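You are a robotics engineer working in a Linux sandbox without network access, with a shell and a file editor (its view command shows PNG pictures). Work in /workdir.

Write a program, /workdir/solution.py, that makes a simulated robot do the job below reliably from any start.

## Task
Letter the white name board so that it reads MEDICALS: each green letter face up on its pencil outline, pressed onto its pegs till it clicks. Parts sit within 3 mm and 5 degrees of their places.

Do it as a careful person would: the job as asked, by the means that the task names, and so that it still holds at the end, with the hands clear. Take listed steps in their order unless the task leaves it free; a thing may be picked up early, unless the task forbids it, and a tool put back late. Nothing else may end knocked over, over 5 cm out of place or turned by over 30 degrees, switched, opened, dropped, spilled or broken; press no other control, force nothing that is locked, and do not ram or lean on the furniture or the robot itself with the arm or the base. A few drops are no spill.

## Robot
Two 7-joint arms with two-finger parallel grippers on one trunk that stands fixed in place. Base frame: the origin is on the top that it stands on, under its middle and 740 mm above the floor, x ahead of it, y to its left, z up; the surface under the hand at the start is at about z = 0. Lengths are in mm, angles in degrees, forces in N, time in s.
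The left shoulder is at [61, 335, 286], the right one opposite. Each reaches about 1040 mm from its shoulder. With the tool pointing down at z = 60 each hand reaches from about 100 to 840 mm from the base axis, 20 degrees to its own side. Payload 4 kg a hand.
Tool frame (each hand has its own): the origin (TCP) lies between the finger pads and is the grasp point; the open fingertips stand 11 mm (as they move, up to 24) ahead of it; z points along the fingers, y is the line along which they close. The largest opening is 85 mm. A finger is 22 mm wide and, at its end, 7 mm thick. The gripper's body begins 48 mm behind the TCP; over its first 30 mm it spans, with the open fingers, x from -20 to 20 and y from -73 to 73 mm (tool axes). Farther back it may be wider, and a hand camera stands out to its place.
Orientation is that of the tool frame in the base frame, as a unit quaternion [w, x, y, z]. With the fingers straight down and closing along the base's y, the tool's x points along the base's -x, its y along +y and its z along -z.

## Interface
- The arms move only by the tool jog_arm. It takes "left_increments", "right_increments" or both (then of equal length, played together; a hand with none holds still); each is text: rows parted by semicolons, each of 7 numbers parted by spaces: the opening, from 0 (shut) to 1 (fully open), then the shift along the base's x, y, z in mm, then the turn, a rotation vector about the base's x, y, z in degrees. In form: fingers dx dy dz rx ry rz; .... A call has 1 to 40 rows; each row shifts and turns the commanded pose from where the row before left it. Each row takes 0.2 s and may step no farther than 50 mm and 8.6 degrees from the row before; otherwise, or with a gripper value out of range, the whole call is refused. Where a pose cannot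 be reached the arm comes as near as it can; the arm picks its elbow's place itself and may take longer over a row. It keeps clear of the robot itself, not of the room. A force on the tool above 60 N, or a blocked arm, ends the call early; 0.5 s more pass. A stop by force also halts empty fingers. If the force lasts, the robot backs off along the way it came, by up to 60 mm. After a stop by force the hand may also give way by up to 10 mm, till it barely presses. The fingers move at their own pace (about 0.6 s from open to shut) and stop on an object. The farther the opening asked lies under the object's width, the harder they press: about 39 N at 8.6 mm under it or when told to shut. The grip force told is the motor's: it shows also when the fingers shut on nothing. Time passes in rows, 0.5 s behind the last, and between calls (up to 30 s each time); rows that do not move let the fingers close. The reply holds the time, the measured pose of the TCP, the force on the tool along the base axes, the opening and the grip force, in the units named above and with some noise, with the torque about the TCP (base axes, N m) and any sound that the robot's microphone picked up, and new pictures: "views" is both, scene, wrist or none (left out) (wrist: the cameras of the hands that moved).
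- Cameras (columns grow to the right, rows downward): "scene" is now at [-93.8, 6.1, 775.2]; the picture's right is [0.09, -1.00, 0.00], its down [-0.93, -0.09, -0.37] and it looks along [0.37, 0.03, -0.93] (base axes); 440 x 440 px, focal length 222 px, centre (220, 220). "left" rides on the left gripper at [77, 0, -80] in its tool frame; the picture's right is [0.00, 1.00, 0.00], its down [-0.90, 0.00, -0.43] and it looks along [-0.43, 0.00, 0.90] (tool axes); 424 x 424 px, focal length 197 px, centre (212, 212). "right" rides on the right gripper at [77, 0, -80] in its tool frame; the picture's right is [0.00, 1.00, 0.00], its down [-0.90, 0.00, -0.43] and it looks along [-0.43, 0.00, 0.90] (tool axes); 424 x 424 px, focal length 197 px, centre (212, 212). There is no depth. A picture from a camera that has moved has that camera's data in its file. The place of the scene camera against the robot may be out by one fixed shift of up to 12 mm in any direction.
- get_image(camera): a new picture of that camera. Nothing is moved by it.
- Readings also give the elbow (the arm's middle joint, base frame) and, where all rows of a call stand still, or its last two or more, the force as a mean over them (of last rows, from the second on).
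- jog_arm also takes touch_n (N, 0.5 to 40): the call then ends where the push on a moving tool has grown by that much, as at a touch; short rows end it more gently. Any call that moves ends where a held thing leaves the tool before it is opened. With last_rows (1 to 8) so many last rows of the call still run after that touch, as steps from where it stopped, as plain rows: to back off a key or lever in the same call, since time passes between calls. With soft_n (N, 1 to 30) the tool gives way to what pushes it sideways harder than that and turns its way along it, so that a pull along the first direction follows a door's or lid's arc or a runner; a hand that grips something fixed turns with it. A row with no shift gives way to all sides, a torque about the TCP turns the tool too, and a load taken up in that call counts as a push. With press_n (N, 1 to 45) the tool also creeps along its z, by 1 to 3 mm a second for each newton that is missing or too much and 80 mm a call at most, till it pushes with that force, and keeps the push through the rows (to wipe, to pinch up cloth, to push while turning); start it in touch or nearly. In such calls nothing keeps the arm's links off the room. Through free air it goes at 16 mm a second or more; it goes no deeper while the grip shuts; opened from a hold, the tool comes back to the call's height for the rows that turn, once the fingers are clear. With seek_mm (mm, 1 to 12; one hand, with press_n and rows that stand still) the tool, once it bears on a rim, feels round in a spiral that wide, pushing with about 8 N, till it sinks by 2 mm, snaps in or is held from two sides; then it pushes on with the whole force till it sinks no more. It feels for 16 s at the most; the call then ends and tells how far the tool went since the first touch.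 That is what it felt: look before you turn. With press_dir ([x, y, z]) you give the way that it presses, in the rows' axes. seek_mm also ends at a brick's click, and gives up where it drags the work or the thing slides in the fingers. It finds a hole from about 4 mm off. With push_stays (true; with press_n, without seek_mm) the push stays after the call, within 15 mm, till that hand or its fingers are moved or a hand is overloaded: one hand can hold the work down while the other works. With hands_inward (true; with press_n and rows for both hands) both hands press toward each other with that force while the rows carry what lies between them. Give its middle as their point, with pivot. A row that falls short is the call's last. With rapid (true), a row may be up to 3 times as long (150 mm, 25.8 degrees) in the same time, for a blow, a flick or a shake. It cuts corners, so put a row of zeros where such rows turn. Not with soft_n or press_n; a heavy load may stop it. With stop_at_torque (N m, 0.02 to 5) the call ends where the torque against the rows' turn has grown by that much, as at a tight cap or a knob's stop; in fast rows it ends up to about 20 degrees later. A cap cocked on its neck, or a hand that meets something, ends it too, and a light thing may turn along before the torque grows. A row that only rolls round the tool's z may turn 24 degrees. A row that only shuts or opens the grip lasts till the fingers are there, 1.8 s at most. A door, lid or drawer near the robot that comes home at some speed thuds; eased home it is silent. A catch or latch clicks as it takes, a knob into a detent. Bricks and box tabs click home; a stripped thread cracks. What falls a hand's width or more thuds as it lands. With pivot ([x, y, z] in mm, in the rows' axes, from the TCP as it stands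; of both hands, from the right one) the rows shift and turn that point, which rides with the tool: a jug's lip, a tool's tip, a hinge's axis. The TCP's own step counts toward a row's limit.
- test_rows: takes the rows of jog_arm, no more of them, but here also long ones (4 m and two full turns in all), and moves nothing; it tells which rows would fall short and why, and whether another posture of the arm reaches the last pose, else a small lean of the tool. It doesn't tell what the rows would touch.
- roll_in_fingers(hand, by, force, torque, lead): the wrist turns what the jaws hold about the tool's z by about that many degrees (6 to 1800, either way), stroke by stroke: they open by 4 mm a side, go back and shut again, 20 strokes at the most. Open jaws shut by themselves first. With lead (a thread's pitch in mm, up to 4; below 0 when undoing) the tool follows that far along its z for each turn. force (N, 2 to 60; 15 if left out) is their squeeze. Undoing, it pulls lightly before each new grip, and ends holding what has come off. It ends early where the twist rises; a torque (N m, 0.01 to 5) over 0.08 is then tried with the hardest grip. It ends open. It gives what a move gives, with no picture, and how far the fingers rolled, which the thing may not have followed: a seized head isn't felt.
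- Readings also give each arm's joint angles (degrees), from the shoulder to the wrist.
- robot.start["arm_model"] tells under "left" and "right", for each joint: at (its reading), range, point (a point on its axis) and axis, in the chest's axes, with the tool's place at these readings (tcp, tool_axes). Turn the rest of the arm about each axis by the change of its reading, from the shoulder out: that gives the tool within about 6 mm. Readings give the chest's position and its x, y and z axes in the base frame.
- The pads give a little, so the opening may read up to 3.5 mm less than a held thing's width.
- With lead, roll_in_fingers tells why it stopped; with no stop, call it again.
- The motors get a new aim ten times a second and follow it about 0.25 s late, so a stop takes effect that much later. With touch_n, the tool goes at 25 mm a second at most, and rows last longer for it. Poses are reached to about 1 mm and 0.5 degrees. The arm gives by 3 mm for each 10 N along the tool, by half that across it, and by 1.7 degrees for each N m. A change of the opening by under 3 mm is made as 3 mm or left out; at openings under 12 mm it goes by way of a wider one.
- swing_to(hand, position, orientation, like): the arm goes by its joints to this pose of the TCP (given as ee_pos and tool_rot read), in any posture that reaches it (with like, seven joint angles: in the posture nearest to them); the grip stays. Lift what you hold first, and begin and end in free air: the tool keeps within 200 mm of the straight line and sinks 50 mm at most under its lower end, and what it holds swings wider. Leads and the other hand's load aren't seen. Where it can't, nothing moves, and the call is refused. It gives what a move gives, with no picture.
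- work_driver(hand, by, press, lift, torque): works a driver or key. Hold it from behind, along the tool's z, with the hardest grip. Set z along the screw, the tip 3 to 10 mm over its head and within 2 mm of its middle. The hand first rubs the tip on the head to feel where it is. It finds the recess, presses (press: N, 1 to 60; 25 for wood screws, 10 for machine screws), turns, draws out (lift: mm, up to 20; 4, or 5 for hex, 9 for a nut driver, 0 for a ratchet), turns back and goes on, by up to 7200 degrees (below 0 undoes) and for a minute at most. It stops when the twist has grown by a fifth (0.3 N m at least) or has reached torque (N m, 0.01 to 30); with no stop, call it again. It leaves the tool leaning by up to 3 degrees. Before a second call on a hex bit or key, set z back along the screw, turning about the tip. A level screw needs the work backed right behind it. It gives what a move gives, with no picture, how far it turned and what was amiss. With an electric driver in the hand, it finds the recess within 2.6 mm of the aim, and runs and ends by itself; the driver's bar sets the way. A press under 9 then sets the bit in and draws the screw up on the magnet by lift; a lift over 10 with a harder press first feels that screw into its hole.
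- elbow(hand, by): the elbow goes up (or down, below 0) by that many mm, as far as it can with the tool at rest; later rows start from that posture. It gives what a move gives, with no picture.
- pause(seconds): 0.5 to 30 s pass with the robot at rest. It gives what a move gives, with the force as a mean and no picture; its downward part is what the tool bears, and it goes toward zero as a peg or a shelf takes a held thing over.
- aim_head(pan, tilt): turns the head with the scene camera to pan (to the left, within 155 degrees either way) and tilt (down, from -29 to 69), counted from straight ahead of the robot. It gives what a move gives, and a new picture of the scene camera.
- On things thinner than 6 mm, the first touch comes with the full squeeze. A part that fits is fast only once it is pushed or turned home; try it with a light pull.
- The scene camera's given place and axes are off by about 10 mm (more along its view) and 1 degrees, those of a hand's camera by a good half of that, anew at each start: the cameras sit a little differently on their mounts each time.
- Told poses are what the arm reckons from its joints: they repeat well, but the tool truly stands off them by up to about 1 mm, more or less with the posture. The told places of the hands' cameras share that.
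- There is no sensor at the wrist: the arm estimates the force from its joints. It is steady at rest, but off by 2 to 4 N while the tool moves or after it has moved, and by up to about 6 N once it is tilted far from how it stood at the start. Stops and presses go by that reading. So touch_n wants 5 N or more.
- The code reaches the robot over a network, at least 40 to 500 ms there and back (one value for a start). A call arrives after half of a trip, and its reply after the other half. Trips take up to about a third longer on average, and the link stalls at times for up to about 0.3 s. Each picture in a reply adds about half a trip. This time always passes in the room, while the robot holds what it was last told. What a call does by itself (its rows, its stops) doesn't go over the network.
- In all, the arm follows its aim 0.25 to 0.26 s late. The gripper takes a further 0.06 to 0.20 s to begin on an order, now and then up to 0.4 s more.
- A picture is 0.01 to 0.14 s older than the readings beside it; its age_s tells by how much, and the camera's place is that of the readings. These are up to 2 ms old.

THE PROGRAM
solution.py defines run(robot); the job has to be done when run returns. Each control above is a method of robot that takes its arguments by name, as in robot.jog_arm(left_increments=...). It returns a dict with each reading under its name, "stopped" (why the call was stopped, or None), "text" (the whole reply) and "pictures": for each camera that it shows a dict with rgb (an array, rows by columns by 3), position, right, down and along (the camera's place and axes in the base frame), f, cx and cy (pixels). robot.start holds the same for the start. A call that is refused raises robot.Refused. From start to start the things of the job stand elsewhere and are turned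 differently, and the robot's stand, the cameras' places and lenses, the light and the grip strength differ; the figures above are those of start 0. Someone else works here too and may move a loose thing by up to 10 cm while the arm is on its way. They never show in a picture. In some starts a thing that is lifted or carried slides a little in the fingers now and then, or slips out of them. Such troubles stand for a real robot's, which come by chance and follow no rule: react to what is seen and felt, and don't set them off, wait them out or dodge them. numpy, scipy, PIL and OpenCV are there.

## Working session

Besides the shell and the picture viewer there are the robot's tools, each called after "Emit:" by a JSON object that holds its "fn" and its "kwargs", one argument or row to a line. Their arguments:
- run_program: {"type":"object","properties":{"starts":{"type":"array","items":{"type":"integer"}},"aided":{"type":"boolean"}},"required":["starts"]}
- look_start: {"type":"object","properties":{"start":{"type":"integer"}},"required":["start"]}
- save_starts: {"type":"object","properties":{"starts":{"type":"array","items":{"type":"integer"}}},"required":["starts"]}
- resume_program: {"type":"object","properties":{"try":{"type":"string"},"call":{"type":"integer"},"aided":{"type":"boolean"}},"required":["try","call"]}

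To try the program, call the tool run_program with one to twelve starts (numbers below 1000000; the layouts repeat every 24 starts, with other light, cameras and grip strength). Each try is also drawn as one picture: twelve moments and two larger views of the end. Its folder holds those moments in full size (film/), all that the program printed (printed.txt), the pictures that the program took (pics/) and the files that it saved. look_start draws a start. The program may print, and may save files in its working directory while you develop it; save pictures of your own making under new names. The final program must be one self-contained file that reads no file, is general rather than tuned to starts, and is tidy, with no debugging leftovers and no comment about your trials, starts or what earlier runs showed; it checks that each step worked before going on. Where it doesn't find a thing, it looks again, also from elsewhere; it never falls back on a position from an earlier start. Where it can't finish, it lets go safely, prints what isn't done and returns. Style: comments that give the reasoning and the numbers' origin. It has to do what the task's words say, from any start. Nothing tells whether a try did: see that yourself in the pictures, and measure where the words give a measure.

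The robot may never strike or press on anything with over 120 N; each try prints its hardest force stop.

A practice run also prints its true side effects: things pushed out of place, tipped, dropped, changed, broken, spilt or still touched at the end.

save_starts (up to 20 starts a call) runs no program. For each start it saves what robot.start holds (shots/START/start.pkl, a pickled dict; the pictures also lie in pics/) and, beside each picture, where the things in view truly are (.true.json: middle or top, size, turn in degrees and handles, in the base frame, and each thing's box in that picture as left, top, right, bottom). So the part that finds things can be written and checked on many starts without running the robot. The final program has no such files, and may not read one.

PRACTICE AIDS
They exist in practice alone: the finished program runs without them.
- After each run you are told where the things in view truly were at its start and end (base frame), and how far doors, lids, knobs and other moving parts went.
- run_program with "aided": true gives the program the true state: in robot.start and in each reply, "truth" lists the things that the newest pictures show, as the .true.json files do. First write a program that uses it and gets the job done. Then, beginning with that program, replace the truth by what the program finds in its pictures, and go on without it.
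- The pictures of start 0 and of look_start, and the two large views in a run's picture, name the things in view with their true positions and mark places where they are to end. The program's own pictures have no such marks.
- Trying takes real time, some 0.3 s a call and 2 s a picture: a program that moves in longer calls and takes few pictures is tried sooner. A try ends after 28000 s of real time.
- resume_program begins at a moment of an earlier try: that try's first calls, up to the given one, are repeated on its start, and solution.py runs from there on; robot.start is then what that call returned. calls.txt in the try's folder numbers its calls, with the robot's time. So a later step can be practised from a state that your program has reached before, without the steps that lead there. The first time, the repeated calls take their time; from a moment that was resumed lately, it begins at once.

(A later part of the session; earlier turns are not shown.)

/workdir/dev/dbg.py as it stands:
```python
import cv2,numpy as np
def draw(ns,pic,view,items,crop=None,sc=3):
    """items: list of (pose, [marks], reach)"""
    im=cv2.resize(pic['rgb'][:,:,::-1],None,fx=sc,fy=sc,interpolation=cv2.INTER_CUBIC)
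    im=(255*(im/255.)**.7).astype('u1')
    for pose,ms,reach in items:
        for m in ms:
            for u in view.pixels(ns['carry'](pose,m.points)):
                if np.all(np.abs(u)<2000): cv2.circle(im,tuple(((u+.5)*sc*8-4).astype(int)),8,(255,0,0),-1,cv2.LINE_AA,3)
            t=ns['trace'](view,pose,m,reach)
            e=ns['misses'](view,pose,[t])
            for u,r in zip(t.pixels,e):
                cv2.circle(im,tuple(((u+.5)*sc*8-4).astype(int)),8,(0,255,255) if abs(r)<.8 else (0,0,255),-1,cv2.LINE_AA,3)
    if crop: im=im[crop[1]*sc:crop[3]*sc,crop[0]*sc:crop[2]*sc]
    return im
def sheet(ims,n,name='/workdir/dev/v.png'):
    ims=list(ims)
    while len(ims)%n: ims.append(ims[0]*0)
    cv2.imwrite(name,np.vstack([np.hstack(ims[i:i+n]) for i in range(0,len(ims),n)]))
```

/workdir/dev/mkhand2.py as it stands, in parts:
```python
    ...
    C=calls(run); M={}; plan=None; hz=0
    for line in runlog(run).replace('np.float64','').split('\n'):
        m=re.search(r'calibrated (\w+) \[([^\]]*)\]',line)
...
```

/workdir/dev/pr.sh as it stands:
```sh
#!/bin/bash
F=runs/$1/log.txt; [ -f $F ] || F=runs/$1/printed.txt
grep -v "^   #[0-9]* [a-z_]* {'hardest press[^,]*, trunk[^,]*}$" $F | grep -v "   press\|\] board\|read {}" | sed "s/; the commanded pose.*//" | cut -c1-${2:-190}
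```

Emit:
{"fn": "run_program", "kwargs": {
  "starts": [300,301,302,303,304,305,306,307,308,309,310,311],
  "aided": true
}}

```text
start 300: the program ran to its end; ended at 595 s after 273 calls; force stops 0; side effects: none; picture: runs/036_start300/film.png
truly, at the start (base frame, mm): name board middle [230.0, -31.0, 13.0], turned 94.0 degrees; letter m middle [395.0, -130.0, 8.0], turned -13.0 degrees; letter e middle [470.0, -211.0, 8.0], turned -85.0 degrees; letter d middle [212.0, 308.0, 8.0], turned 101.0 degrees; letter i middle [494.0, -43.0, 7.0], turned -126.0 degrees; letter c middle [564.0, -314.0, 8.0], turned 166.0 degrees; letter a middle [518.0, 253.0, 8.0], turned -124.0 degrees; letter l middle [305.0, 317.0, 8.0], turned -169.0 degrees; letter s middle [424.0, 180.0, 8.0], turned -20.0 degrees; duct tape middle [640.0, 380.0, 24.0], turned 90.0 degrees; insulating tape middle [660.0, -190.0, 10.0], turned 90.0 degrees; spring clamp middle [670.0, 181.0, 12.0], turned -110.0 degrees; steel parts dish middle [640.0, -20.0, 21.0], turned 90.0 degrees; cross screwdriver middle [348.0, -405.0, 15.0], turned -180.0 degrees
truly, at the end (base frame, mm): name board middle [230.0, -31.0, 13.0], turned 94.0 degrees; letter m middle [261.0, -199.0, 26.0], turned 94.0 degrees; letter e middle [257.0, -141.0, 26.0], turned 93.0 degrees; letter d middle [254.0, -88.0, 26.0], turned 94.0 degrees; letter i middle [251.0, -47.0, 26.0], turned -87.0 degrees; letter c middle [249.0, -7.0, 26.0], turned 94.0 degrees; letter a middle [245.0, 47.0, 26.0], turned 94.0 degrees; letter l middle [242.0, 99.0, 26.0], turned 94.0 degrees; letter s middle [239.0, 144.0, 26.0], turned -86.0 degrees
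The board reads MEDICALS. | troubles 3 ['e right hand lost its letter', 'he left hand lost its letter']

start 301: the program ran to its end; ended at 929 s after 387 calls; force stops 0; side effects: none; picture: runs/036_start301/film.png
truly, at the start (base frame, mm): name board middle [166.0, 24.0, 13.0], turned 98.0 degrees; letter m middle [284.0, 404.0, 8.0], turned 158.0 degrees; letter e middle [269.0, -289.0, 8.0], turned 128.0 degrees; letter d middle [472.0, 182.0, 8.0], turned 50.0 degrees; letter i middle [400.0, -165.0, 7.0], turned -87.0 degrees; letter c middle [421.0, -245.0, 8.0], turned 90.0 degrees; letter a middle [350.0, 125.0, 8.0], turned -162.0 degrees; letter l middle [390.0, 229.0, 8.0], turned 163.0 degrees; letter s middle [171.0, 316.0, 8.0], turned 22.0 degrees; spring clamp middle [620.0, 231.0, 12.0], turned -110.0 degrees; insulating tape middle [610.0, -140.0, 10.0], turned 90.0 degrees; steel parts dish middle [590.0, 30.0, 21.0], turned 90.0 degrees; duct tape middle [590.0, 430.0, 24.0], turned 90.0 degrees; cross screwdriver middle [298.0, -355.0, 15.0], turned -180.0 degrees; name slat middle [418.0, -490.0, 6.0], turned -90.0 degrees; hours slat middle [356.0, -500.0, 6.0], turned -90.0 degrees
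truly, at the end (base frame, mm): name board middle [166.0, 24.0, 13.0], turned 98.0 degrees; letter m middle [210.0, -141.0, 26.0], turned 98.0 degrees; letter e middle [202.0, -83.0, 26.0], turned 98.0 degrees; letter d middle [194.0, -31.0, 26.0], turned 98.0 degrees; letter i middle [188.0, 10.0, 26.0], turned 98.0 degrees; letter c middle [182.0, 50.0, 26.0], turned 98.0 degrees; letter a middle [175.0, 103.0, 26.0], turned 98.0 degrees; letter l middle [167.0, 154.0, 26.0], turned 99.0 degrees; letter s middle [160.0, 200.0, 26.0], turned 98.0 degrees
The board reads MEDICALS. | troubles 9 ['A slipped out of the fingers', 'e right hand lost its letter', 'he left hand lost its letter', "ingers didn't close on the I"]

start 302: the program ran to its end; ended at 732 s after 299 calls; force stops 0; side effects: none; picture: runs/036_start302/film.png
truly, at the start (base frame, mm): name board middle [269.0, -48.0, 13.0], turned -87.0 degrees; letter m middle [421.0, 28.0, 8.0], turned -128.0 degrees; letter e middle [506.0, -153.0, 8.0], turned -89.0 degrees; letter d middle [536.0, 204.0, 8.0], turned -130.0 degrees; letter i middle [435.0, -166.0, 7.0], turned 15.0 degrees; letter c middle [469.0, -287.0, 8.0], turned 113.0 degrees; letter a middle [507.0, -74.0, 8.0], turned 166.0 degrees; letter l middle [399.0, 230.0, 8.0], turned -65.0 degrees; letter s middle [432.0, 115.0, 8.0], turned -2.0 degrees; cross screwdriver middle [348.0, -405.0, 15.0], turned -180.0 degrees; name slat middle [468.0, -540.0, 6.0], turned -90.0 degrees; leaflet middle [632.0, -630.0, 133.0], turned -90.0 degrees; steel parts dish middle [640.0, -20.0, 21.0], turned 90.0 degrees; hours slat middle [406.0, -550.0, 6.0], turned -90.0 degrees; insulating tape middle [660.0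, -190.0, 10.0], turned 90.0 degrees; spring clamp middle [670.0, 181.0, 12.0], turned -110.0 degrees
truly, at the end (base frame, mm): name board middle [272.0, -48.0, 13.0], turned -89.0 degrees; letter m middle [247.0, 120.0, 26.0], turned -89.0 degrees; letter e middle [249.0, 62.0, 26.0], turned -89.0 degrees; letter d middle [250.0, 9.0, 26.0], turned -88.0 degrees; letter i middle [251.0, -32.0, 26.0], turned -89.0 degrees; letter c middle [252.0, -72.0, 26.0], turned -88.0 degrees; letter a middle [254.0, -126.0, 26.0], turned -89.0 degrees; letter l middle [255.0, -178.0, 26.0], turned -89.0 degrees; letter s middle [256.0, -224.0, 26.0], turned -89.0 degrees
The board reads MEDICALS. | troubles 6 ['e right hand lost its letter', 'he left hand lost its letter']

start 303: the program ran to its end; ended at 1519 s after 672 calls; force stops 2, the hardest at 60 N; side effects: none; picture: runs/036_start303/film.png
truly, at the start (base frame, mm): name board middle [294.0, -94.0, 13.0], turned -89.0 degrees; letter m middle [396.0, 203.0, 8.0], turned 45.0 degrees; letter e middle [519.0, -106.0, 8.0], turned -97.0 degrees; letter d middle [327.0, 351.0, 8.0], turned 127.0 degrees; letter i middle [430.0, -208.0, 7.0], turned 159.0 degrees; letter c middle [437.0, -303.0, 8.0], turned 66.0 degrees; letter a middle [569.0, -313.0, 8.0], turned 143.0 degrees; letter l middle [442.0, 52.0, 8.0], turned 176.0 degrees; letter s middle [441.0, 324.0, 8.0], turned 156.0 degrees; steel parts dish middle [640.0, -20.0, 21.0], turned 90.0 degrees; spring clamp middle [670.0, 181.0, 12.0], turned -110.0 degrees; cross screwdriver middle [348.0, -405.0, 15.0], turned -180.0 degrees; insulating tape middle [660.0, -190.0, 10.0], turned 90.0 degrees; name slat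 middle [468.0, -540.0, 6.0], turned -90.0 degrees; duct tape middle [640.0, 380.0, 24.0], turned 90.0 degrees; hours slat middle [406.0, -550.0, 6.0], turned -90.0 degrees
truly, at the end (base frame, mm): name board middle [294.0, -94.0, 13.0], turned -89.0 degrees; letter m middle [271.0, 75.0, 26.0], turned -89.0 degrees; letter e middle [272.0, 17.0, 26.0], turned -89.0 degrees; letter d middle [273.0, -36.0, 26.0], turned -89.0 degrees; letter i middle [274.0, -77.0, 26.0], turned 91.0 degrees; letter c middle [275.0, -117.0, 26.0], turned -89.0 degrees; letter a middle [275.0, -171.0, 26.0], turned -90.0 degrees; letter l middle [276.0, -223.0, 26.0], turned -89.0 degrees; letter s middle [277.0, -269.0, 26.0], turned 91.0 degrees
The board reads MEDICALS. | troubles 17 ['D slipped out of the fingers', 'L slipped out of the fingers', "didn't get where it was sent", 'e right hand lost its letter', 'he left hand lost its letter']

start 304: the program ran to its end; ended at 867 s after 387 calls; force stops 0; side effects: none; picture: runs/036_start304/film.png
truly, at the start (base frame, mm): name board middle [274.0, 111.0, 13.0], turned -93.0 degrees; letter m middle [417.0, 158.0, 8.0], turned -108.0 degrees; letter e middle [456.0, -29.0, 8.0], turned 65.0 degrees; letter d middle [505.0, 244.0, 8.0], turned 73.0 degrees; letter i middle [410.0, 66.0, 7.0], turned -170.0 degrees; letter c middle [373.0, -184.0, 8.0], turned 151.0 degrees; letter a middle [491.0, -123.0, 8.0], turned -155.0 degrees; letter l middle [474.0, 463.0, 8.0], turned 160.0 degrees; letter s middle [427.0, 287.0, 8.0], turned -152.0 degrees; cross screwdriver middle [348.0, -255.0, 15.0], turned -180.0 degrees; insulating tape middle [660.0, -40.0, 10.0], turned 90.0 degrees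; spring clamp middle [670.0, 331.0, 12.0], turned -110.0 degrees; duct tape middle [640.0, 530.0, 24.0], turned 90.0 degrees; name slat middle [468.0, -390.0, 6.0], turned -90.0 degrees; steel parts dish middle [640.0, 130.0, 21.0], turned 90.0 degrees; hours slat middle [406.0, -400.0, 6.0], turned -90.0 degrees
truly, at the end (base frame, mm): name board middle [274.0, 112.0, 13.0], turned -94.0 degrees; letter m middle [267.0, 282.0, 26.0], turned -94.0 degrees; letter e middle [262.0, 224.0, 26.0], turned -94.0 degrees; letter d middle [259.0, 171.0, 26.0], turned -94.0 degrees; letter i middle [256.0, 130.0, 26.0], turned 86.0 degrees; letter c middle [253.0, 90.0, 26.0], turned -94.0 degrees; letter a middle [249.0, 36.0, 26.0], turned -95.0 degrees; letter l middle [245.0, -15.0, 26.0], turned -94.0 degrees; letter s middle [242.0, -61.0, 26.0], turned 86.0 degrees
The board reads MEDICALS. | troubles 9 ['e right hand lost its letter', 'he left hand lost its letter', "ingers didn't close on the L"]

start 305: the program ran to its end; ended at 1377 s after 639 calls; force stops 0; side effects: bench dish was pushed out of place; picture: runs/036_start305/film.png
truly, at the start (base frame, mm): name board middle [177.0, -14.0, 13.0], turned -81.0 degrees; letter m middle [512.0, 180.0, 8.0], turned -165.0 degrees; letter e middle [408.0, -227.0, 8.0], turned -61.0 degrees; letter d middle [515.0, -50.0, 8.0], turned -100.0 degrees; letter i middle [425.0, -28.0, 7.0], turned 45.0 degrees; letter c middle [340.0, -7.0, 8.0], turned 93.0 degrees; letter a middle [357.0, 96.0, 8.0], turned 102.0 degrees; letter l middle [330.0, 285.0, 8.0], turned -53.0 degrees; letter s middle [475.0, 358.0, 8.0], turned 109.0 degrees; cross screwdriver middle [348.0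, -405.0, 15.0], turned -180.0 degrees; spring clamp middle [670.0, 181.0, 12.0], turned -110.0 degrees; insulating tape middle [660.0, -190.0, 10.0], turned 90.0 degrees; duct tape middle [640.0, 380.0, 24.0], turned 90.0 degrees; steel parts dish middle [640.0, -20.0, 21.0], turned 90.0 degrees
truly, at the end (base frame, mm): name board middle [177.0, -14.0, 13.0], turned -81.0 degrees; letter m middle [130.0, 150.0, 26.0], turned -81.0 degrees; letter e middle [139.0, 93.0, 26.0], turned -81.0 degrees; letter d middle [148.0, 40.0, 26.0], turned -81.0 degrees; letter i middle [533.0, -57.0, 22.0], turned -60.0 degrees; letter c middle [161.0, -40.0, 26.0], turned -81.0 degrees; letter a middle [169.0, -93.0, 26.0], turned -81.0 degrees; letter l middle [177.0, -144.0, 26.0], turned -81.0 degrees; letter s middle [185.0, -190.0, 26.0], turned -81.0 degrees
solution.py:625: RuntimeWarning: Mean of empty slice.
  if plane[2, 3] == 0 and table_seen(view, points)[around].mean() < 0.2:
  ret = ret.dtype.type(ret / rcount)
Not done: I | troubles 17 ["didn't get where it was sent", 'e right hand lost its letter', 'he left hand lost its letter', "ingers didn't close on the I"]

start 306: the program ran to its end; ended at 952 s after 408 calls; force stops 0; side effects: none; picture: runs/036_start306/film.png
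truly, at the start (base frame, mm): name board middle [241.0, 51.0, 13.0], turned -91.0 degrees; letter m middle [490.0, 200.0, 8.0], turned 32.0 degrees; letter e middle [518.0, -191.0, 8.0], turned 109.0 degrees; letter d middle [420.0, 311.0, 8.0], turned -179.0 degrees; letter i middle [461.0, -114.0, 7.0], turned -4.0 degrees; letter c middle [234.0, -243.0, 8.0], turned 36.0 degrees; letter a middle [356.0, -130.0, 8.0], turned -176.0 degrees; letter l middle [229.0, 424.0, 8.0], turned -95.0 degrees; letter s middle [427.0, 92.0, 8.0], turned -59.0 degrees; insulating tape middle [610.0, -140.0, 10.0], turned 90.0 degrees; cross screwdriver middle [298.0, -355.0, 15.0], turned -180.0 degrees; steel parts dish middle [590.0, 30.0, 21.0], turned 90.0 degrees; name slat middle [418.0, -490.0, 6.0], turned -90.0 degrees; spring clamp middle [620.0, 231.0, 12.0], turned -110.0 degrees; hours slat middle [356.0, -500.0, 6.0], turned -90.0 degrees; leaflet middle [582.0, -580.0, 133.0], turned -90.0 degrees
truly, at the end (base frame, mm): name board middle [241.0, 52.0, 13.0], turned -91.0 degrees; letter m middle [223.0, 221.0, 26.0], turned -91.0 degrees; letter e middle [222.0, 163.0, 26.0], turned -91.0 degrees; letter d middle [222.0, 110.0, 26.0], turned -91.0 degrees; letter i middle [221.0, 69.0, 26.0], turned -91.0 degrees; letter c middle [221.0, 29.0, 26.0], turned -91.0 degrees; letter a middle [220.0, -25.0, 26.0], turned -91.0 degrees; letter l middle [219.0, -77.0, 26.0], turned -91.0 degrees; letter s middle [219.0, -123.0, 26.0], turned -91.0 degrees
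The board reads MEDICALS. | troubles 11 ['A slipped out of the fingers', 'e right hand lost its letter', 'he left hand lost its letter', "ingers didn't close on the S"]

start 307: the program ran to its end; ended at 1852 s after 716 calls; force stops 0; side effects: bench dish was pushed out of place; picture: runs/036_start307/film.png
truly, at the start (base frame, mm): name board middle [179.0, 25.0, 13.0], turned -90.0 degrees; letter m middle [322.0, 78.0, 8.0], turned -85.0 degrees; letter e middle [343.0, -145.0, 8.0], turned 11.0 degrees; letter d middle [259.0, 345.0, 8.0], turned 31.0 degrees; letter i middle [407.0, 27.0, 7.0], turned -32.0 degrees; letter c middle [335.0, -242.0, 8.0], turned -109.0 degrees; letter a middle [368.0, -51.0, 8.0], turned -84.0 degrees; letter l middle [333.0, 278.0, 8.0], turned 176.0 degrees; letter s middle [430.0, 163.0, 8.0], turned -161.0 degrees; spring clamp middle [570.0, 231.0, 12.0], turned -110.0 degrees; steel parts dish middle [540.0, 30.0, 21.0], turned 90.0 degrees; duct tape middle [540.0, 430.0, 24.0], turned 90.0 degrees; insulating tape middle [560.0, -140.0, 10.0], turned 90.0 degrees; cross screwdriver middle [248.0, -355.0, 15.0], turned -180.0 degrees; name slat middle [368.0, -490.0, 6.0], turned -90.0 degrees
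truly, at the end (base frame, mm): name board middle [179.0, 26.0, 13.0], turned -90.0 degrees; letter m middle [159.0, 195.0, 26.0], turned -90.0 degrees; letter e middle [159.0, 137.0, 26.0], turned -90.0 degrees; letter d middle [159.0, 84.0, 26.0], turned -90.0 degrees; letter i middle [460.0, -110.0, 21.0], turned 96.0 degrees; letter c middle [159.0, 2.0, 26.0], turned -90.0 degrees; letter a middle [159.0, -51.0, 26.0], turned -90.0 degrees; letter l middle [159.0, -103.0, 26.0], turned -91.0 degrees; letter s middle [159.0, -149.0, 26.0], turned 90.0 degrees
Not done: I | troubles 19 ["didn't get where it was sent", 'e right hand lost its letter', 'he left hand lost its letter']

start 308: the program ran to its end; ended at 680 s after 357 calls; force stops 0; side effects: none; picture: runs/036_start308/film.png
truly, at the start (base frame, mm): name board middle [211.0, -53.0, 13.0], turned 88.0 degrees; letter m middle [407.0, -202.0, 8.0], turned 39.0 degrees; letter e middle [367.0, -25.0, 8.0], turned 92.0 degrees; letter d middle [360.0, 180.0, 8.0], turned 170.0 degrees; letter i middle [200.0, -360.0, 7.0], turned 116.0 degrees; letter c middle [338.0, -288.0, 8.0], turned 116.0 degrees; letter a middle [336.0, -104.0, 8.0], turned -77.0 degrees; letter l middle [464.0, 64.0, 8.0], turned -164.0 degrees; letter s middle [326.0, 319.0, 8.0], turned 145.0 degrees; insulating tape middle [560.0, -240.0, 10.0], turned 90.0 degrees; spring clamp middle [570.0, 131.0, 12.0], turned -110.0 degrees; cross screwdriver middle [248.0, -455.0, 15.0], turned -180.0 degrees; steel parts dish middle [540.0, -70.0, 21.0], turned 90.0 degrees; name slat middle [368.0, -590.0, 6.0], turned -90.0 degrees; duct tape middle [540.0, 330.0, 24.0], turned 90.0 degrees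; leaflet middle [532.0, -680.0, 133.0], turned -90.0 degrees
truly, at the end (base frame, mm): name board middle [212.0, -53.0, 13.0], turned 88.0 degrees; letter m middle [226.0, -223.0, 26.0], turned 88.0 degrees; letter e middle [228.0, -165.0, 26.0], turned 88.0 degrees; letter d middle [230.0, -112.0, 26.0], turned 88.0 degrees; letter i middle [231.0, -71.0, 26.0], turned -92.0 degrees; letter c middle [233.0, -31.0, 26.0], turned 88.0 degrees; letter a middle [234.0, 23.0, 26.0], turned 87.0 degrees; letter l middle [236.0, 75.0, 26.0], turned 88.0 degrees; letter s middle [237.0, 121.0, 26.0], turned 88.0 degrees
The board reads MEDICALS. | troubles 8 ['A slipped out of the fingers', "didn't get where it was sent", 'e right hand lost its letter', 'he left hand lost its letter']

start 309: the program ran to its end; ended at 799 s after 377 calls; force stops 0; side effects: none; picture: runs/036_start309/film.png
truly, at the start (base frame, mm): name board middle [237.0, 93.0, 13.0], turned -80.0 degrees; letter m middle [455.0, 107.0, 8.0], turned -62.0 degrees; letter e middle [447.0, -155.0, 8.0], turned -170.0 degrees; letter d middle [483.0, 291.0, 8.0], turned 27.0 degrees; letter i middle [497.0, 17.0, 7.0], turned -146.0 degrees; letter c middle [559.0, -170.0, 8.0], turned 77.0 degrees; letter a middle [397.0, -20.0, 8.0], turned 129.0 degrees; letter l middle [336.0, 439.0, 8.0], turned -99.0 degrees; letter s middle [435.0, 201.0, 8.0], turned 138.0 degrees; spring clamp middle [670.0, 281.0, 12.0], turned -110.0 degrees; cross screwdriver middle [348.0, -305.0, 15.0], turned -180.0 degrees; steel parts dish middle [640.0, 80.0, 21.0], turned 90.0 degrees; duct tape middle [640.0, 480.0, 24.0], turned 90.0 degrees; insulating tape middle [660.0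, -90.0, 10.0], turned 90.0 degrees; name slat middle [468.0, -440.0, 6.0], turned -90.0 degrees; hours slat middle [406.0, -450.0, 6.0], turned -90.0 degrees
truly, at the end (base frame, mm): name board middle [237.0, 94.0, 13.0], turned -80.0 degrees; letter m middle [189.0, 257.0, 26.0], turned -80.0 degrees; letter e middle [198.0, 200.0, 26.0], turned -80.0 degrees; letter d middle [207.0, 148.0, 26.0], turned -81.0 degrees; letter i middle [214.0, 107.0, 26.0], turned -80.0 degrees; letter c middle [221.0, 67.0, 26.0], turned -80.0 degrees; letter a middle [230.0, 15.0, 26.0], turned -81.0 degrees; letter l middle [238.0, -37.0, 26.0], turned -81.0 degrees; letter s middle [246.0, -82.0, 26.0], turned 100.0 degrees
The board reads MEDICALS. | troubles 8 ['A slipped out of the fingers', 'M slipped out of the fingers', 'e right hand lost its letter', 'he left hand lost its letter']

start 310: the program ran to its end; ended at 748 s after 351 calls; force stops 0; side effects: none; picture: runs/036_start310/film.png
truly, at the start (base frame, mm): name board middle [255.0, -87.0, 13.0], turned 102.0 degrees; letter m middle [514.0, 48.0, 8.0], turned -159.0 degrees; letter e middle [597.0, -274.0, 8.0], turned -162.0 degrees; letter d middle [381.0, 351.0, 8.0], turned -58.0 degrees; letter i middle [474.0, -85.0, 7.0], turned -159.0 degrees; letter c middle [448.0, -326.0, 8.0], turned 104.0 degrees; letter a middle [487.0, -206.0, 8.0], turned 88.0 degrees; letter l middle [297.0, 242.0, 8.0], turned 15.0 degrees; letter s middle [493.0, 190.0, 8.0], turned -113.0 degrees; steel parts dish middle [640.0, -20.0, 21.0], turned 90.0 degrees; spring clamp middle [670.0, 181.0, 12.0], turned -110.0 degrees; cross screwdriver middle [348.0, -405.0, 15.0], turned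 -180.0 degrees; insulating tape middle [660.0, -190.0, 10.0], turned 90.0 degrees; name slat middle [468.0, -540.0, 6.0], turned -90.0 degrees; duct tape middle [640.0, 380.0, 24.0], turned 90.0 degrees; hours slat middle [406.0, -550.0, 6.0], turned -90.0 degrees
truly, at the end (base frame, mm): name board middle [255.0, -86.0, 13.0], turned 102.0 degrees; letter m middle [311.0, -247.0, 26.0], turned 102.0 degrees; letter e middle [298.0, -191.0, 26.0], turned 102.0 degrees; letter d middle [287.0, -139.0, 26.0], turned 102.0 degrees; letter i middle [278.0, -98.0, 26.0], turned -78.0 degrees; letter c middle [270.0, -59.0, 26.0], turned 102.0 degrees; letter a middle [258.0, -7.0, 26.0], turned 102.0 degrees; letter l middle [247.0, 44.0, 26.0], turned 102.0 degrees; letter s middle [237.0, 89.0, 26.0], turned 102.0 degrees
The board reads MEDICALS. | troubles 8 ["didn't get where it was sent", 'e right hand lost its letter', 'he left hand lost its letter']

start 311: the program ran to its end; ended at 1118 s after 479 calls; force stops 0; side effects: none; picture: runs/036_start311/film.png
truly, at the start (base frame, mm): name board middle [297.0, 134.0, 13.0], turned -88.0 degrees; letter m middle [439.0, 88.0, 8.0], turned -84.0 degrees; letter e middle [456.0, -178.0, 8.0], turned 17.0 degrees; letter d middle [517.0, 258.0, 8.0], turned 153.0 degrees; letter i middle [284.0, -136.0, 7.0], turned 104.0 degrees; letter c middle [494.0, 169.0, 8.0], turned 91.0 degrees; letter a middle [461.0, -78.0, 8.0], turned 172.0 degrees; letter l middle [428.0, 273.0, 8.0], turned -67.0 degrees; letter s middle [450.0, 3.0, 8.0], turned -166.0 degrees; steel parts dish middle [640.0, 130.0, 21.0], turned 90.0 degrees; cross screwdriver middle [348.0, -255.0,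 15.0], turned -180.0 degrees; spring clamp middle [670.0, 331.0, 12.0], turned -110.0 degrees; name slat middle [468.0, -390.0, 6.0], turned -90.0 degrees; hours slat middle [406.0, -400.0, 6.0], turned -90.0 degrees; insulating tape middle [660.0, -40.0, 10.0], turned 90.0 degrees; duct tape middle [640.0, 530.0, 24.0], turned 90.0 degrees
truly, at the end (base frame, mm): name board middle [296.0, 134.0, 13.0], turned -88.0 degrees; letter m middle [271.0, 302.0, 26.0], turned -88.0 degrees; letter e middle [273.0, 244.0, 26.0], turned -88.0 degrees; letter d middle [274.0, 191.0, 26.0], turned -88.0 degrees; letter i middle [276.0, 150.0, 26.0], turned 92.0 degrees; letter c middle [277.0, 110.0, 26.0], turned -88.0 degrees; letter a middle [279.0, 56.0, 26.0], turned -88.0 degrees; letter l middle [280.0, 4.0, 26.0], turned -88.0 degrees; letter s middle [282.0, -42.0, 26.0], turned 92.0 degrees
The board reads MEDICALS. | troubles 11 ['A slipped out of the fingers', 'e right hand lost its letter', 'he left hand lost its letter', "ingers didn't close on the S"]
```

```bash
cd /workdir; for r in 305 307; do echo "== $r"; dev/pr.sh 036_start$r 175 | grep -E "PLAN I|DROP at|Trouble|DRAG|read \{'I'|'I':|spot|down|grip I|leads|stopped" | grep -v "DROPPED" | sed 's/np.float64//g; s/Grip(x=0, y=0, //; s/, pressing=inf)//' | cut -c1-130 | head -90; done
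```

```text
== 305
[5 t17] leads [[278.0, -605.0], [424.0, -215.0], [674.0, -176.0], [531.0, -35.0], [437.0, -16.0], [354.0, 4.0], [373.0, 110.0], [5
[11 t35] read {'I': ([419.7, -35.4, 6.2], 90), 'C': ([340.3, -8.9, 0.0], 0)}
[13 t42] read {'D': ([514.7, -51.6, 0.0], 0), 'I': ([419.1, -34.0, 6.2], 90), 'C': ([340.6, -7.9, 0.0], 0)}
[13 t42] PLAN I left 0.02 heading=0, width=54 False tilt 60
[16 t49] read {'D': ([515.1, -50.6, 0.0], 0), 'I': ([420.3, -33.8, 6.2], 90), 'C': ([342.1, -6.7, 0.0], 0)}
[18 t55] grip I 54.0 54
[19 t57] spot [525.  75.   0.] 0.0
   DROP at [493.7, -151.2, 176.2]
Trouble: the left hand lost its letter
[27 t78] read {'E': ([407.0, -226.9, 0.0], 0), 'I': ([466.9, -158.1, 0.0], 0)}
   DROP at [148.0, 40.2, 95.3]
Trouble: the left hand lost its letter
[50 t123] PLAN I left 0.63 heading=180, width=54, pressing=0) True tilt 0
[53 t129] read {'I': ([467.9, -158.2, 0.0], 0)}
[55 t135] grip I 54.0 54
   DROP at [249.7, -122.5, 97.4]
Trouble: the left hand lost its letter
[63 t155] read {'I': ([324.2, -88.7, 6.2], 90)}
[63 t155] PLAN I left 0.3 heading=0, width=54 False tilt 60
[66 t162] read {'I': ([324.4, -89.1, 6.2], 90)}
[68 t168] grip I 54.0 54
[69 t169] spot [500. -25.   0.] -59.999999999999986
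   DROP at [572.4, -32.2, 105.4]
Trouble: the left hand lost its letter
[75 t185] read {'I': ([623.3, -30.0, 6.2], 90)}
   #82 swing_to {'stopped': 'stopped (left hand): the held thing left the tool
Trouble: the left hand lost its letter
   DROP at [169.2, -53.5, 100.5]
Trouble: the left hand lost its letter
[116 t283] PLAN I right 0.02 heading=0, width=54 False tilt 60
[122 t297] read {'I': ([626.7, -50.2, 6.2], 90)}
[122 t297] PLAN I right 0.0 heading=0, width=54 False tilt 60
Trouble: the right hand didn't get where it was sent
   #168 swing_to {'stopped': 'stopped (left hand): the held thing left the tool
Trouble: the left hand lost its letter
   DROP at [255.0, 205.4, 96.5]
Trouble: the right hand lost its letter
[273 t591] read {'I': ([625.5, -53.3, 6.2], 90)}
[273 t591] PLAN I right 6.0 heading=270, width=16.0 False tilt 0
[276 t596] read {'I': ([620.1, -50.8, 6.2], 90)}
Trouble: the right hand didn't get where it was sent
[282 t605] read {'I': ([621.4, -34.7, 6.2], 90)}
[282 t605] PLAN I right 0.81 heading=0, width=54 False tilt 60
[288 t617] read {'I': ([625.6, -50.6, 6.2], 90)}
[288 t617] PLAN I left 20.82 heading=0, width=54 False tilt 60
[288 t617] DRAG I [613.95 -45.73   5.48] [-35.   -60.62   0.  ]
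[321 t707] read {'I': ([596.9, -92.4, 6.2], 90)}
[321 t707] PLAN I right 6.0 heading=270, width=16.0 False tilt 0
Trouble: the right hand didn't get where it was sent
[335 t736] PLAN I right 1.94 heading=0, width=54 False tilt 60
Trouble: the right hand didn't get where it was sent
[343 t751] read {'I': ([590.3, -77.7, 6.2], 90)}
[343 t751] PLAN I right 21.09 heading=0, width=54 False tilt 60
[343 t751] DRAG I [569.74 -93.69   7.02] [-35.   -60.62   0.  ]
[354 t781] read {'I': ([577.2, -88.5, 6.2], 90)}
[354 t781] PLAN I right 0.64 heading=0, width=54 False tilt 60
[360 t791] read {'I': ([583.2, -113.6, 6.2], 90)}
[360 t791] PLAN I right 0.45 heading=0, width=54 False tilt 60
[363 t797] read {'I': ([597.3, -124.7, 6.2], 90)}
[363 t797] PLAN I right 0.86 heading=0, width=54 False tilt 60
[377 t828] read {'I': ([574.7, -96.2, 6.2], 90)}
[377 t828] PLAN I right 1.34 heading=0, width=54 False tilt 60
[383 t839] read {'I': ([582.7, -113.1, 6.2], 90)}
[383 t839] PLAN I left 1.62 heading=0, width=54 False tilt 60
Trouble: the left hand didn't get where it was sent
[392 t865] read {'I': ([573.9, -96.2, 6.2], 90)}
[392 t865] PLAN I left 6.27 heading=90, width=16.0 False tilt 0
[395 t871] read {'I': ([568.8, -102.6, 6.2], 90)}
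Trouble: the left hand didn't get where it was sent
[401 t883] read {'I': ([574.4, -97.2, 6.2], 90)}
[401 t883] PLAN I right 22.64 heading=0, width=54 False tilt 60
[401 t883] DRAG I [594.7  -95.05   5.48] [-53.62  45.     0.  ]
[409 t908] read {'I': ([549.6, -79.9, 0.0], 0)}
[409 t908] PLAN I right 0.69 heading=180, width=54, pressing=0) True tilt 0
[422 t943] PLAN I right 0.45 heading=0, width=54 False tilt 60
Trouble: the right hand didn't get where it was sent
[436 t974] PLAN I right 6.0 heading=270, width=16.0 False tilt 0
Trouble: the right hand didn't get where it was sent
[446 t997] read {'I': ([552.8, -74.9, 0.0], 0)}
[446 t997] PLAN I right 20.57 heading=0, width=54, pressing=0) True tilt 0
[446 t997] DRAG I [572.2  -65.01   8.  ] [-53.62  45.     0.  ]
[456 t1027] read {'I': ([529.4, -56.9, 11.5], 0)}
[456 t1027] PLAN I right 4.1 heading=180, width=54, pressing=0) False tilt 0
[462 t1046] grip I 0.0 54
Trouble: the fingers didn't close on the I
[469 t1063] read {'I': ([530.2, -50.7, 0.0], 0)}
[469 t1063] PLAN I right 0.12 heading=0, width=54, pressing=0) True tilt 0
[472 t1066] read {'I': ([534.3, -55.2, 6.2], 90)}
[472 t1066] PLAN I right 0.0 heading=0, width=54 False tilt 60
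[480 t1088] read {'I': ([532.0, -49.7, 0.0], 0)}
== 307
[5 t18] leads [[334.0, -247.0], [342.0, -149.0], [561.0, -144.0], [364.0, -53.0], [405.0, 27.0], [324.0, 80.0], [431.0, 168.0], [3
[11 t37] read {'A': ([366.9, -51.2, 0.0], 0), 'I': ([412.8, 22.6, 6.2], 90), 'M': ([321.3, 77.8, 0.0], 0)}
[13 t45] read {'A': ([367.0, -51.4, 0.0], 0), 'I': ([413.2, 22.4, 6.2], 90), 'M': ([321.2, 77.6, 0.0], 0), 'S': ([428.8, 163.1, 0.
   DROP at [133.2, -173.5, 95.5]
Trouble: the left hand lost its letter
[77 t201] read {'I': ([414.0, 23.9, 6.2], 90), 'M': ([322.1, 78.9, 0.0], 0)}
[77 t201] PLAN I right 0.09 heading=0, width=54 False tilt 60
[80 t214] read {'I': ([400.1, 30.1, 6.2], 90)}
[103 t262] read {'I': ([401.8, 32.1, 6.2], 90), 'M': ([323.3, 77.9, 0.0], 0)}
   DROP at [179.9, 156.2, 96.0]
Trouble: the right hand lost its letter
   DROP at [208.2, 142.2, 95.5]
Trouble: the right hand lost its letter
   DROP at [191.1, 131.5, 98.2]
Trouble: the left hand lost its letter
[202 t495] PLAN I left 2.56 heading=0, width=54 False tilt 60
[205 t506] read {'I': ([398.7, 30.6, 6.2], 90)}
[208 t514] grip I 54.0 54
[209 t516] spot [425. -25.   0.] -80.00000000000003
   DROP at [531.3, 1.1, 100.5]
Trouble: the left hand lost its letter
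[217 t541] read {'I': ([541.4, 33.5, 6.2], 90)}
[217 t541] PLAN I left 0.0 heading=0, width=54 False tilt 60
[220 t548] read {'I': ([546.8, 44.7, 6.2], 90)}
[220 t548] PLAN I right 0.7 heading=0, width=54 False tilt 60
[230 t571] read {'I': ([543.2, 12.9, 6.2], 90)}
[230 t571] PLAN I right 0.09 heading=0, width=54 False tilt 60
[236 t585] read {'I': ([545.0, 14.6, 6.2], 90)}
[236 t585] PLAN I right 0.82 heading=0, width=54 False tilt 60
Trouble: the right hand didn't get where it was sent
   DROP at [159.0, 79.1, 97.6]
Trouble: the left hand lost its letter
[270 t676] spot [375.   0.   0.] -180.0
[275 t689] down [ 0.08  0.03 -0.28 -0.09  0.03 -0.07]
[301 t740] read {'I': ([544.7, 14.2, 6.2], 90)}
[301 t740] PLAN I right 6.51 heading=270, width=16.0 False tilt 0
[304 t746] read {'I': ([542.0, 14.6, 6.2], 90)}
Trouble: the right hand didn't get where it was sent
[309 t758] read {'I': ([544.7, 14.3, 6.2], 90)}
[309 t758] PLAN I left 20.81 heading=0, width=54 False tilt 60
[309 t758] DRAG I [563.9   24.48   5.48] [-35.   -60.62   0.  ]
[321 t807] read {'I': ([521.3, -24.8, 6.2], 90)}
[321 t807] PLAN I right 0.17 heading=0, width=54 False tilt 60
[331 t838] read {'I': ([519.3, -24.4, 6.2], 90)}
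[331 t838] PLAN I left 0.85 heading=0, width=54 False tilt 60
Trouble: the left hand didn't get where it was sent
[346 t884] PLAN I left 7.78 heading=270, width=16.0 False tilt 0
Trouble: the left hand didn't get where it was sent
[360 t927] PLAN I right 21.47 heading=0, width=54 False tilt 60
[360 t927] DRAG I [503.81 -13.7    5.48] [-53.62 -45.     0.  ]
[374 t974] PLAN I left 0.77 heading=0, width=54 False tilt 60
Trouble: the left hand didn't get where it was sent
[388 t1015] PLAN I left 6.05 heading=270, width=16.0 False tilt 0
Trouble: the left hand didn't get where it was sent
[402 t1055] read {'I': ([476.0, -58.3, 6.2], 90)}
[402 t1055] PLAN I left 6.06 heading=180, width=54 False tilt -90
[414 t1095] PLAN I right 21.01 heading=0, width=54 False tilt 60
[414 t1095] DRAG I [510.91 -50.53   5.48] [-12.16 -68.94   0.  ]
[429 t1145] PLAN I right 2.56 heading=0, width=54 False tilt 60
Trouble: the right hand didn't get where it was sent
[437 t1165] read {'I': ([479.7, -89.9, 6.2], 90)}
[437 t1165] PLAN I right 6.0 heading=0, width=54 False tilt 90
[440 t1171] read {'I': ([484.5, -91.8, 6.2], 90)}
Trouble: the right hand didn't get where it was sent
[452 t1204] PLAN I right 6.0 heading=270, width=16.0 False tilt 0
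Trouble: the right hand didn't get where it was sent
[466 t1250] PLAN I left 23.31 heading=0, width=54 False tilt 60
[466 t1250] DRAG I [486.77 -83.41   5.48] [-35.   -60.62   0.  ]
[480 t1299] PLAN I right 0.0 heading=0, width=54 False tilt 60
Trouble: the right hand didn't get where it was sent
[494 t1338] PLAN I right 6.0 heading=270, width=16.0 False tilt 0
Trouble: the right hand didn't get where it was sent
[508 t1382] PLAN I left 21.0 heading=0, width=54 False tilt 60
[508 t1382] DRAG I [ 480.92 -140.41    5.48] [12.16 68.94  0.  ]
[516 t1410] read {'I': ([448.7, -123.6, 6.2], 90)}
[516 t1410] PLAN I left 0.93 heading=0, width=54 False tilt 60
Trouble: the left hand didn't get where it was sent
[525 t1436] read {'I': ([458.8, -98.0, 6.2], 90)}
[525 t1436] PLAN I left 6.28 heading=90, width=16.0 False tilt 0
[528 t1442] read {'I': ([455.2, -100.2, 6.2], 90)}
Trouble: the left hand didn't get where it was sent
[534 t1454] read {'I': ([457.2, -99.6, 6.2], 90)}
[548 t1487] leads [[583.0, -159.0], [469.0, -114.0], [155.0, -540.0], [178.0, 176.0], [179.0, 26.0], [180.0, -124.0]]
[565 t1522] read {'I': ([453.9, -110.8, 6.2], 90)}
[572 t1536] leads [[583.0, -159.0], [468.0, -115.0], [155.0, -541.0], [177.0, 176.0], [178.0, 26.0], [178.0, -124.0]]
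[592 t1586] leads [[582.0, -160.0], [469.0, -115.0], [155.0, -540.0], [177.0, 176.0], [178.0, 26.0], [180.0, -124.0]]
[607 t1622] read {'I': ([457.4, -104.3, 6.2], 90)}
[613 t1636] leads [[584.0, -157.0], [469.0, -115.0], [154.0, -541.0], [177.0, 175.0], [178.0, 25.0], [179.0, -125.0]]
[635 t1689] leads [[583.0, -159.0], [469.0, -116.0], [155.0, -540.0], [177.0, 175.0], [178.0, 25.0], [179.0, -125.0]]
[651 t1730] read {'I': ([453.4, -110.9, 6.2], 90)}
```

```bash
cd /workdir; python3 dev/pics2.py 036_start305:75 036_start305:122 036_start305:276 036_start307:217 036_start307:236 036_start307:304; cat dev/pics2.py
```

```text
import sys,pickle,cv2,numpy as np
sys.path.insert(0,'/workdir/dev')
from dbg import sheet
ims=[];cache={}
for a in sys.argv[1:]:
    run,i=a.split(':'); i=int(i)
    if run not in cache: cache[run]=pickle.load(open('runs/'+run+'/calls.pkl','rb'))
    for cam,pic in cache[run][i][2]['pictures'].items():
        im=cv2.resize(pic['rgb'][:,:,::-1],(600,600),interpolation=cv2.INTER_CUBIC)
        cv2.putText(im,f'{a} {cam}',(5,20),0,.6,(0,255,255),2); ims.append(im)
sheet(ims,min(len(ims),3 if len(ims)!=4 else 2))
```

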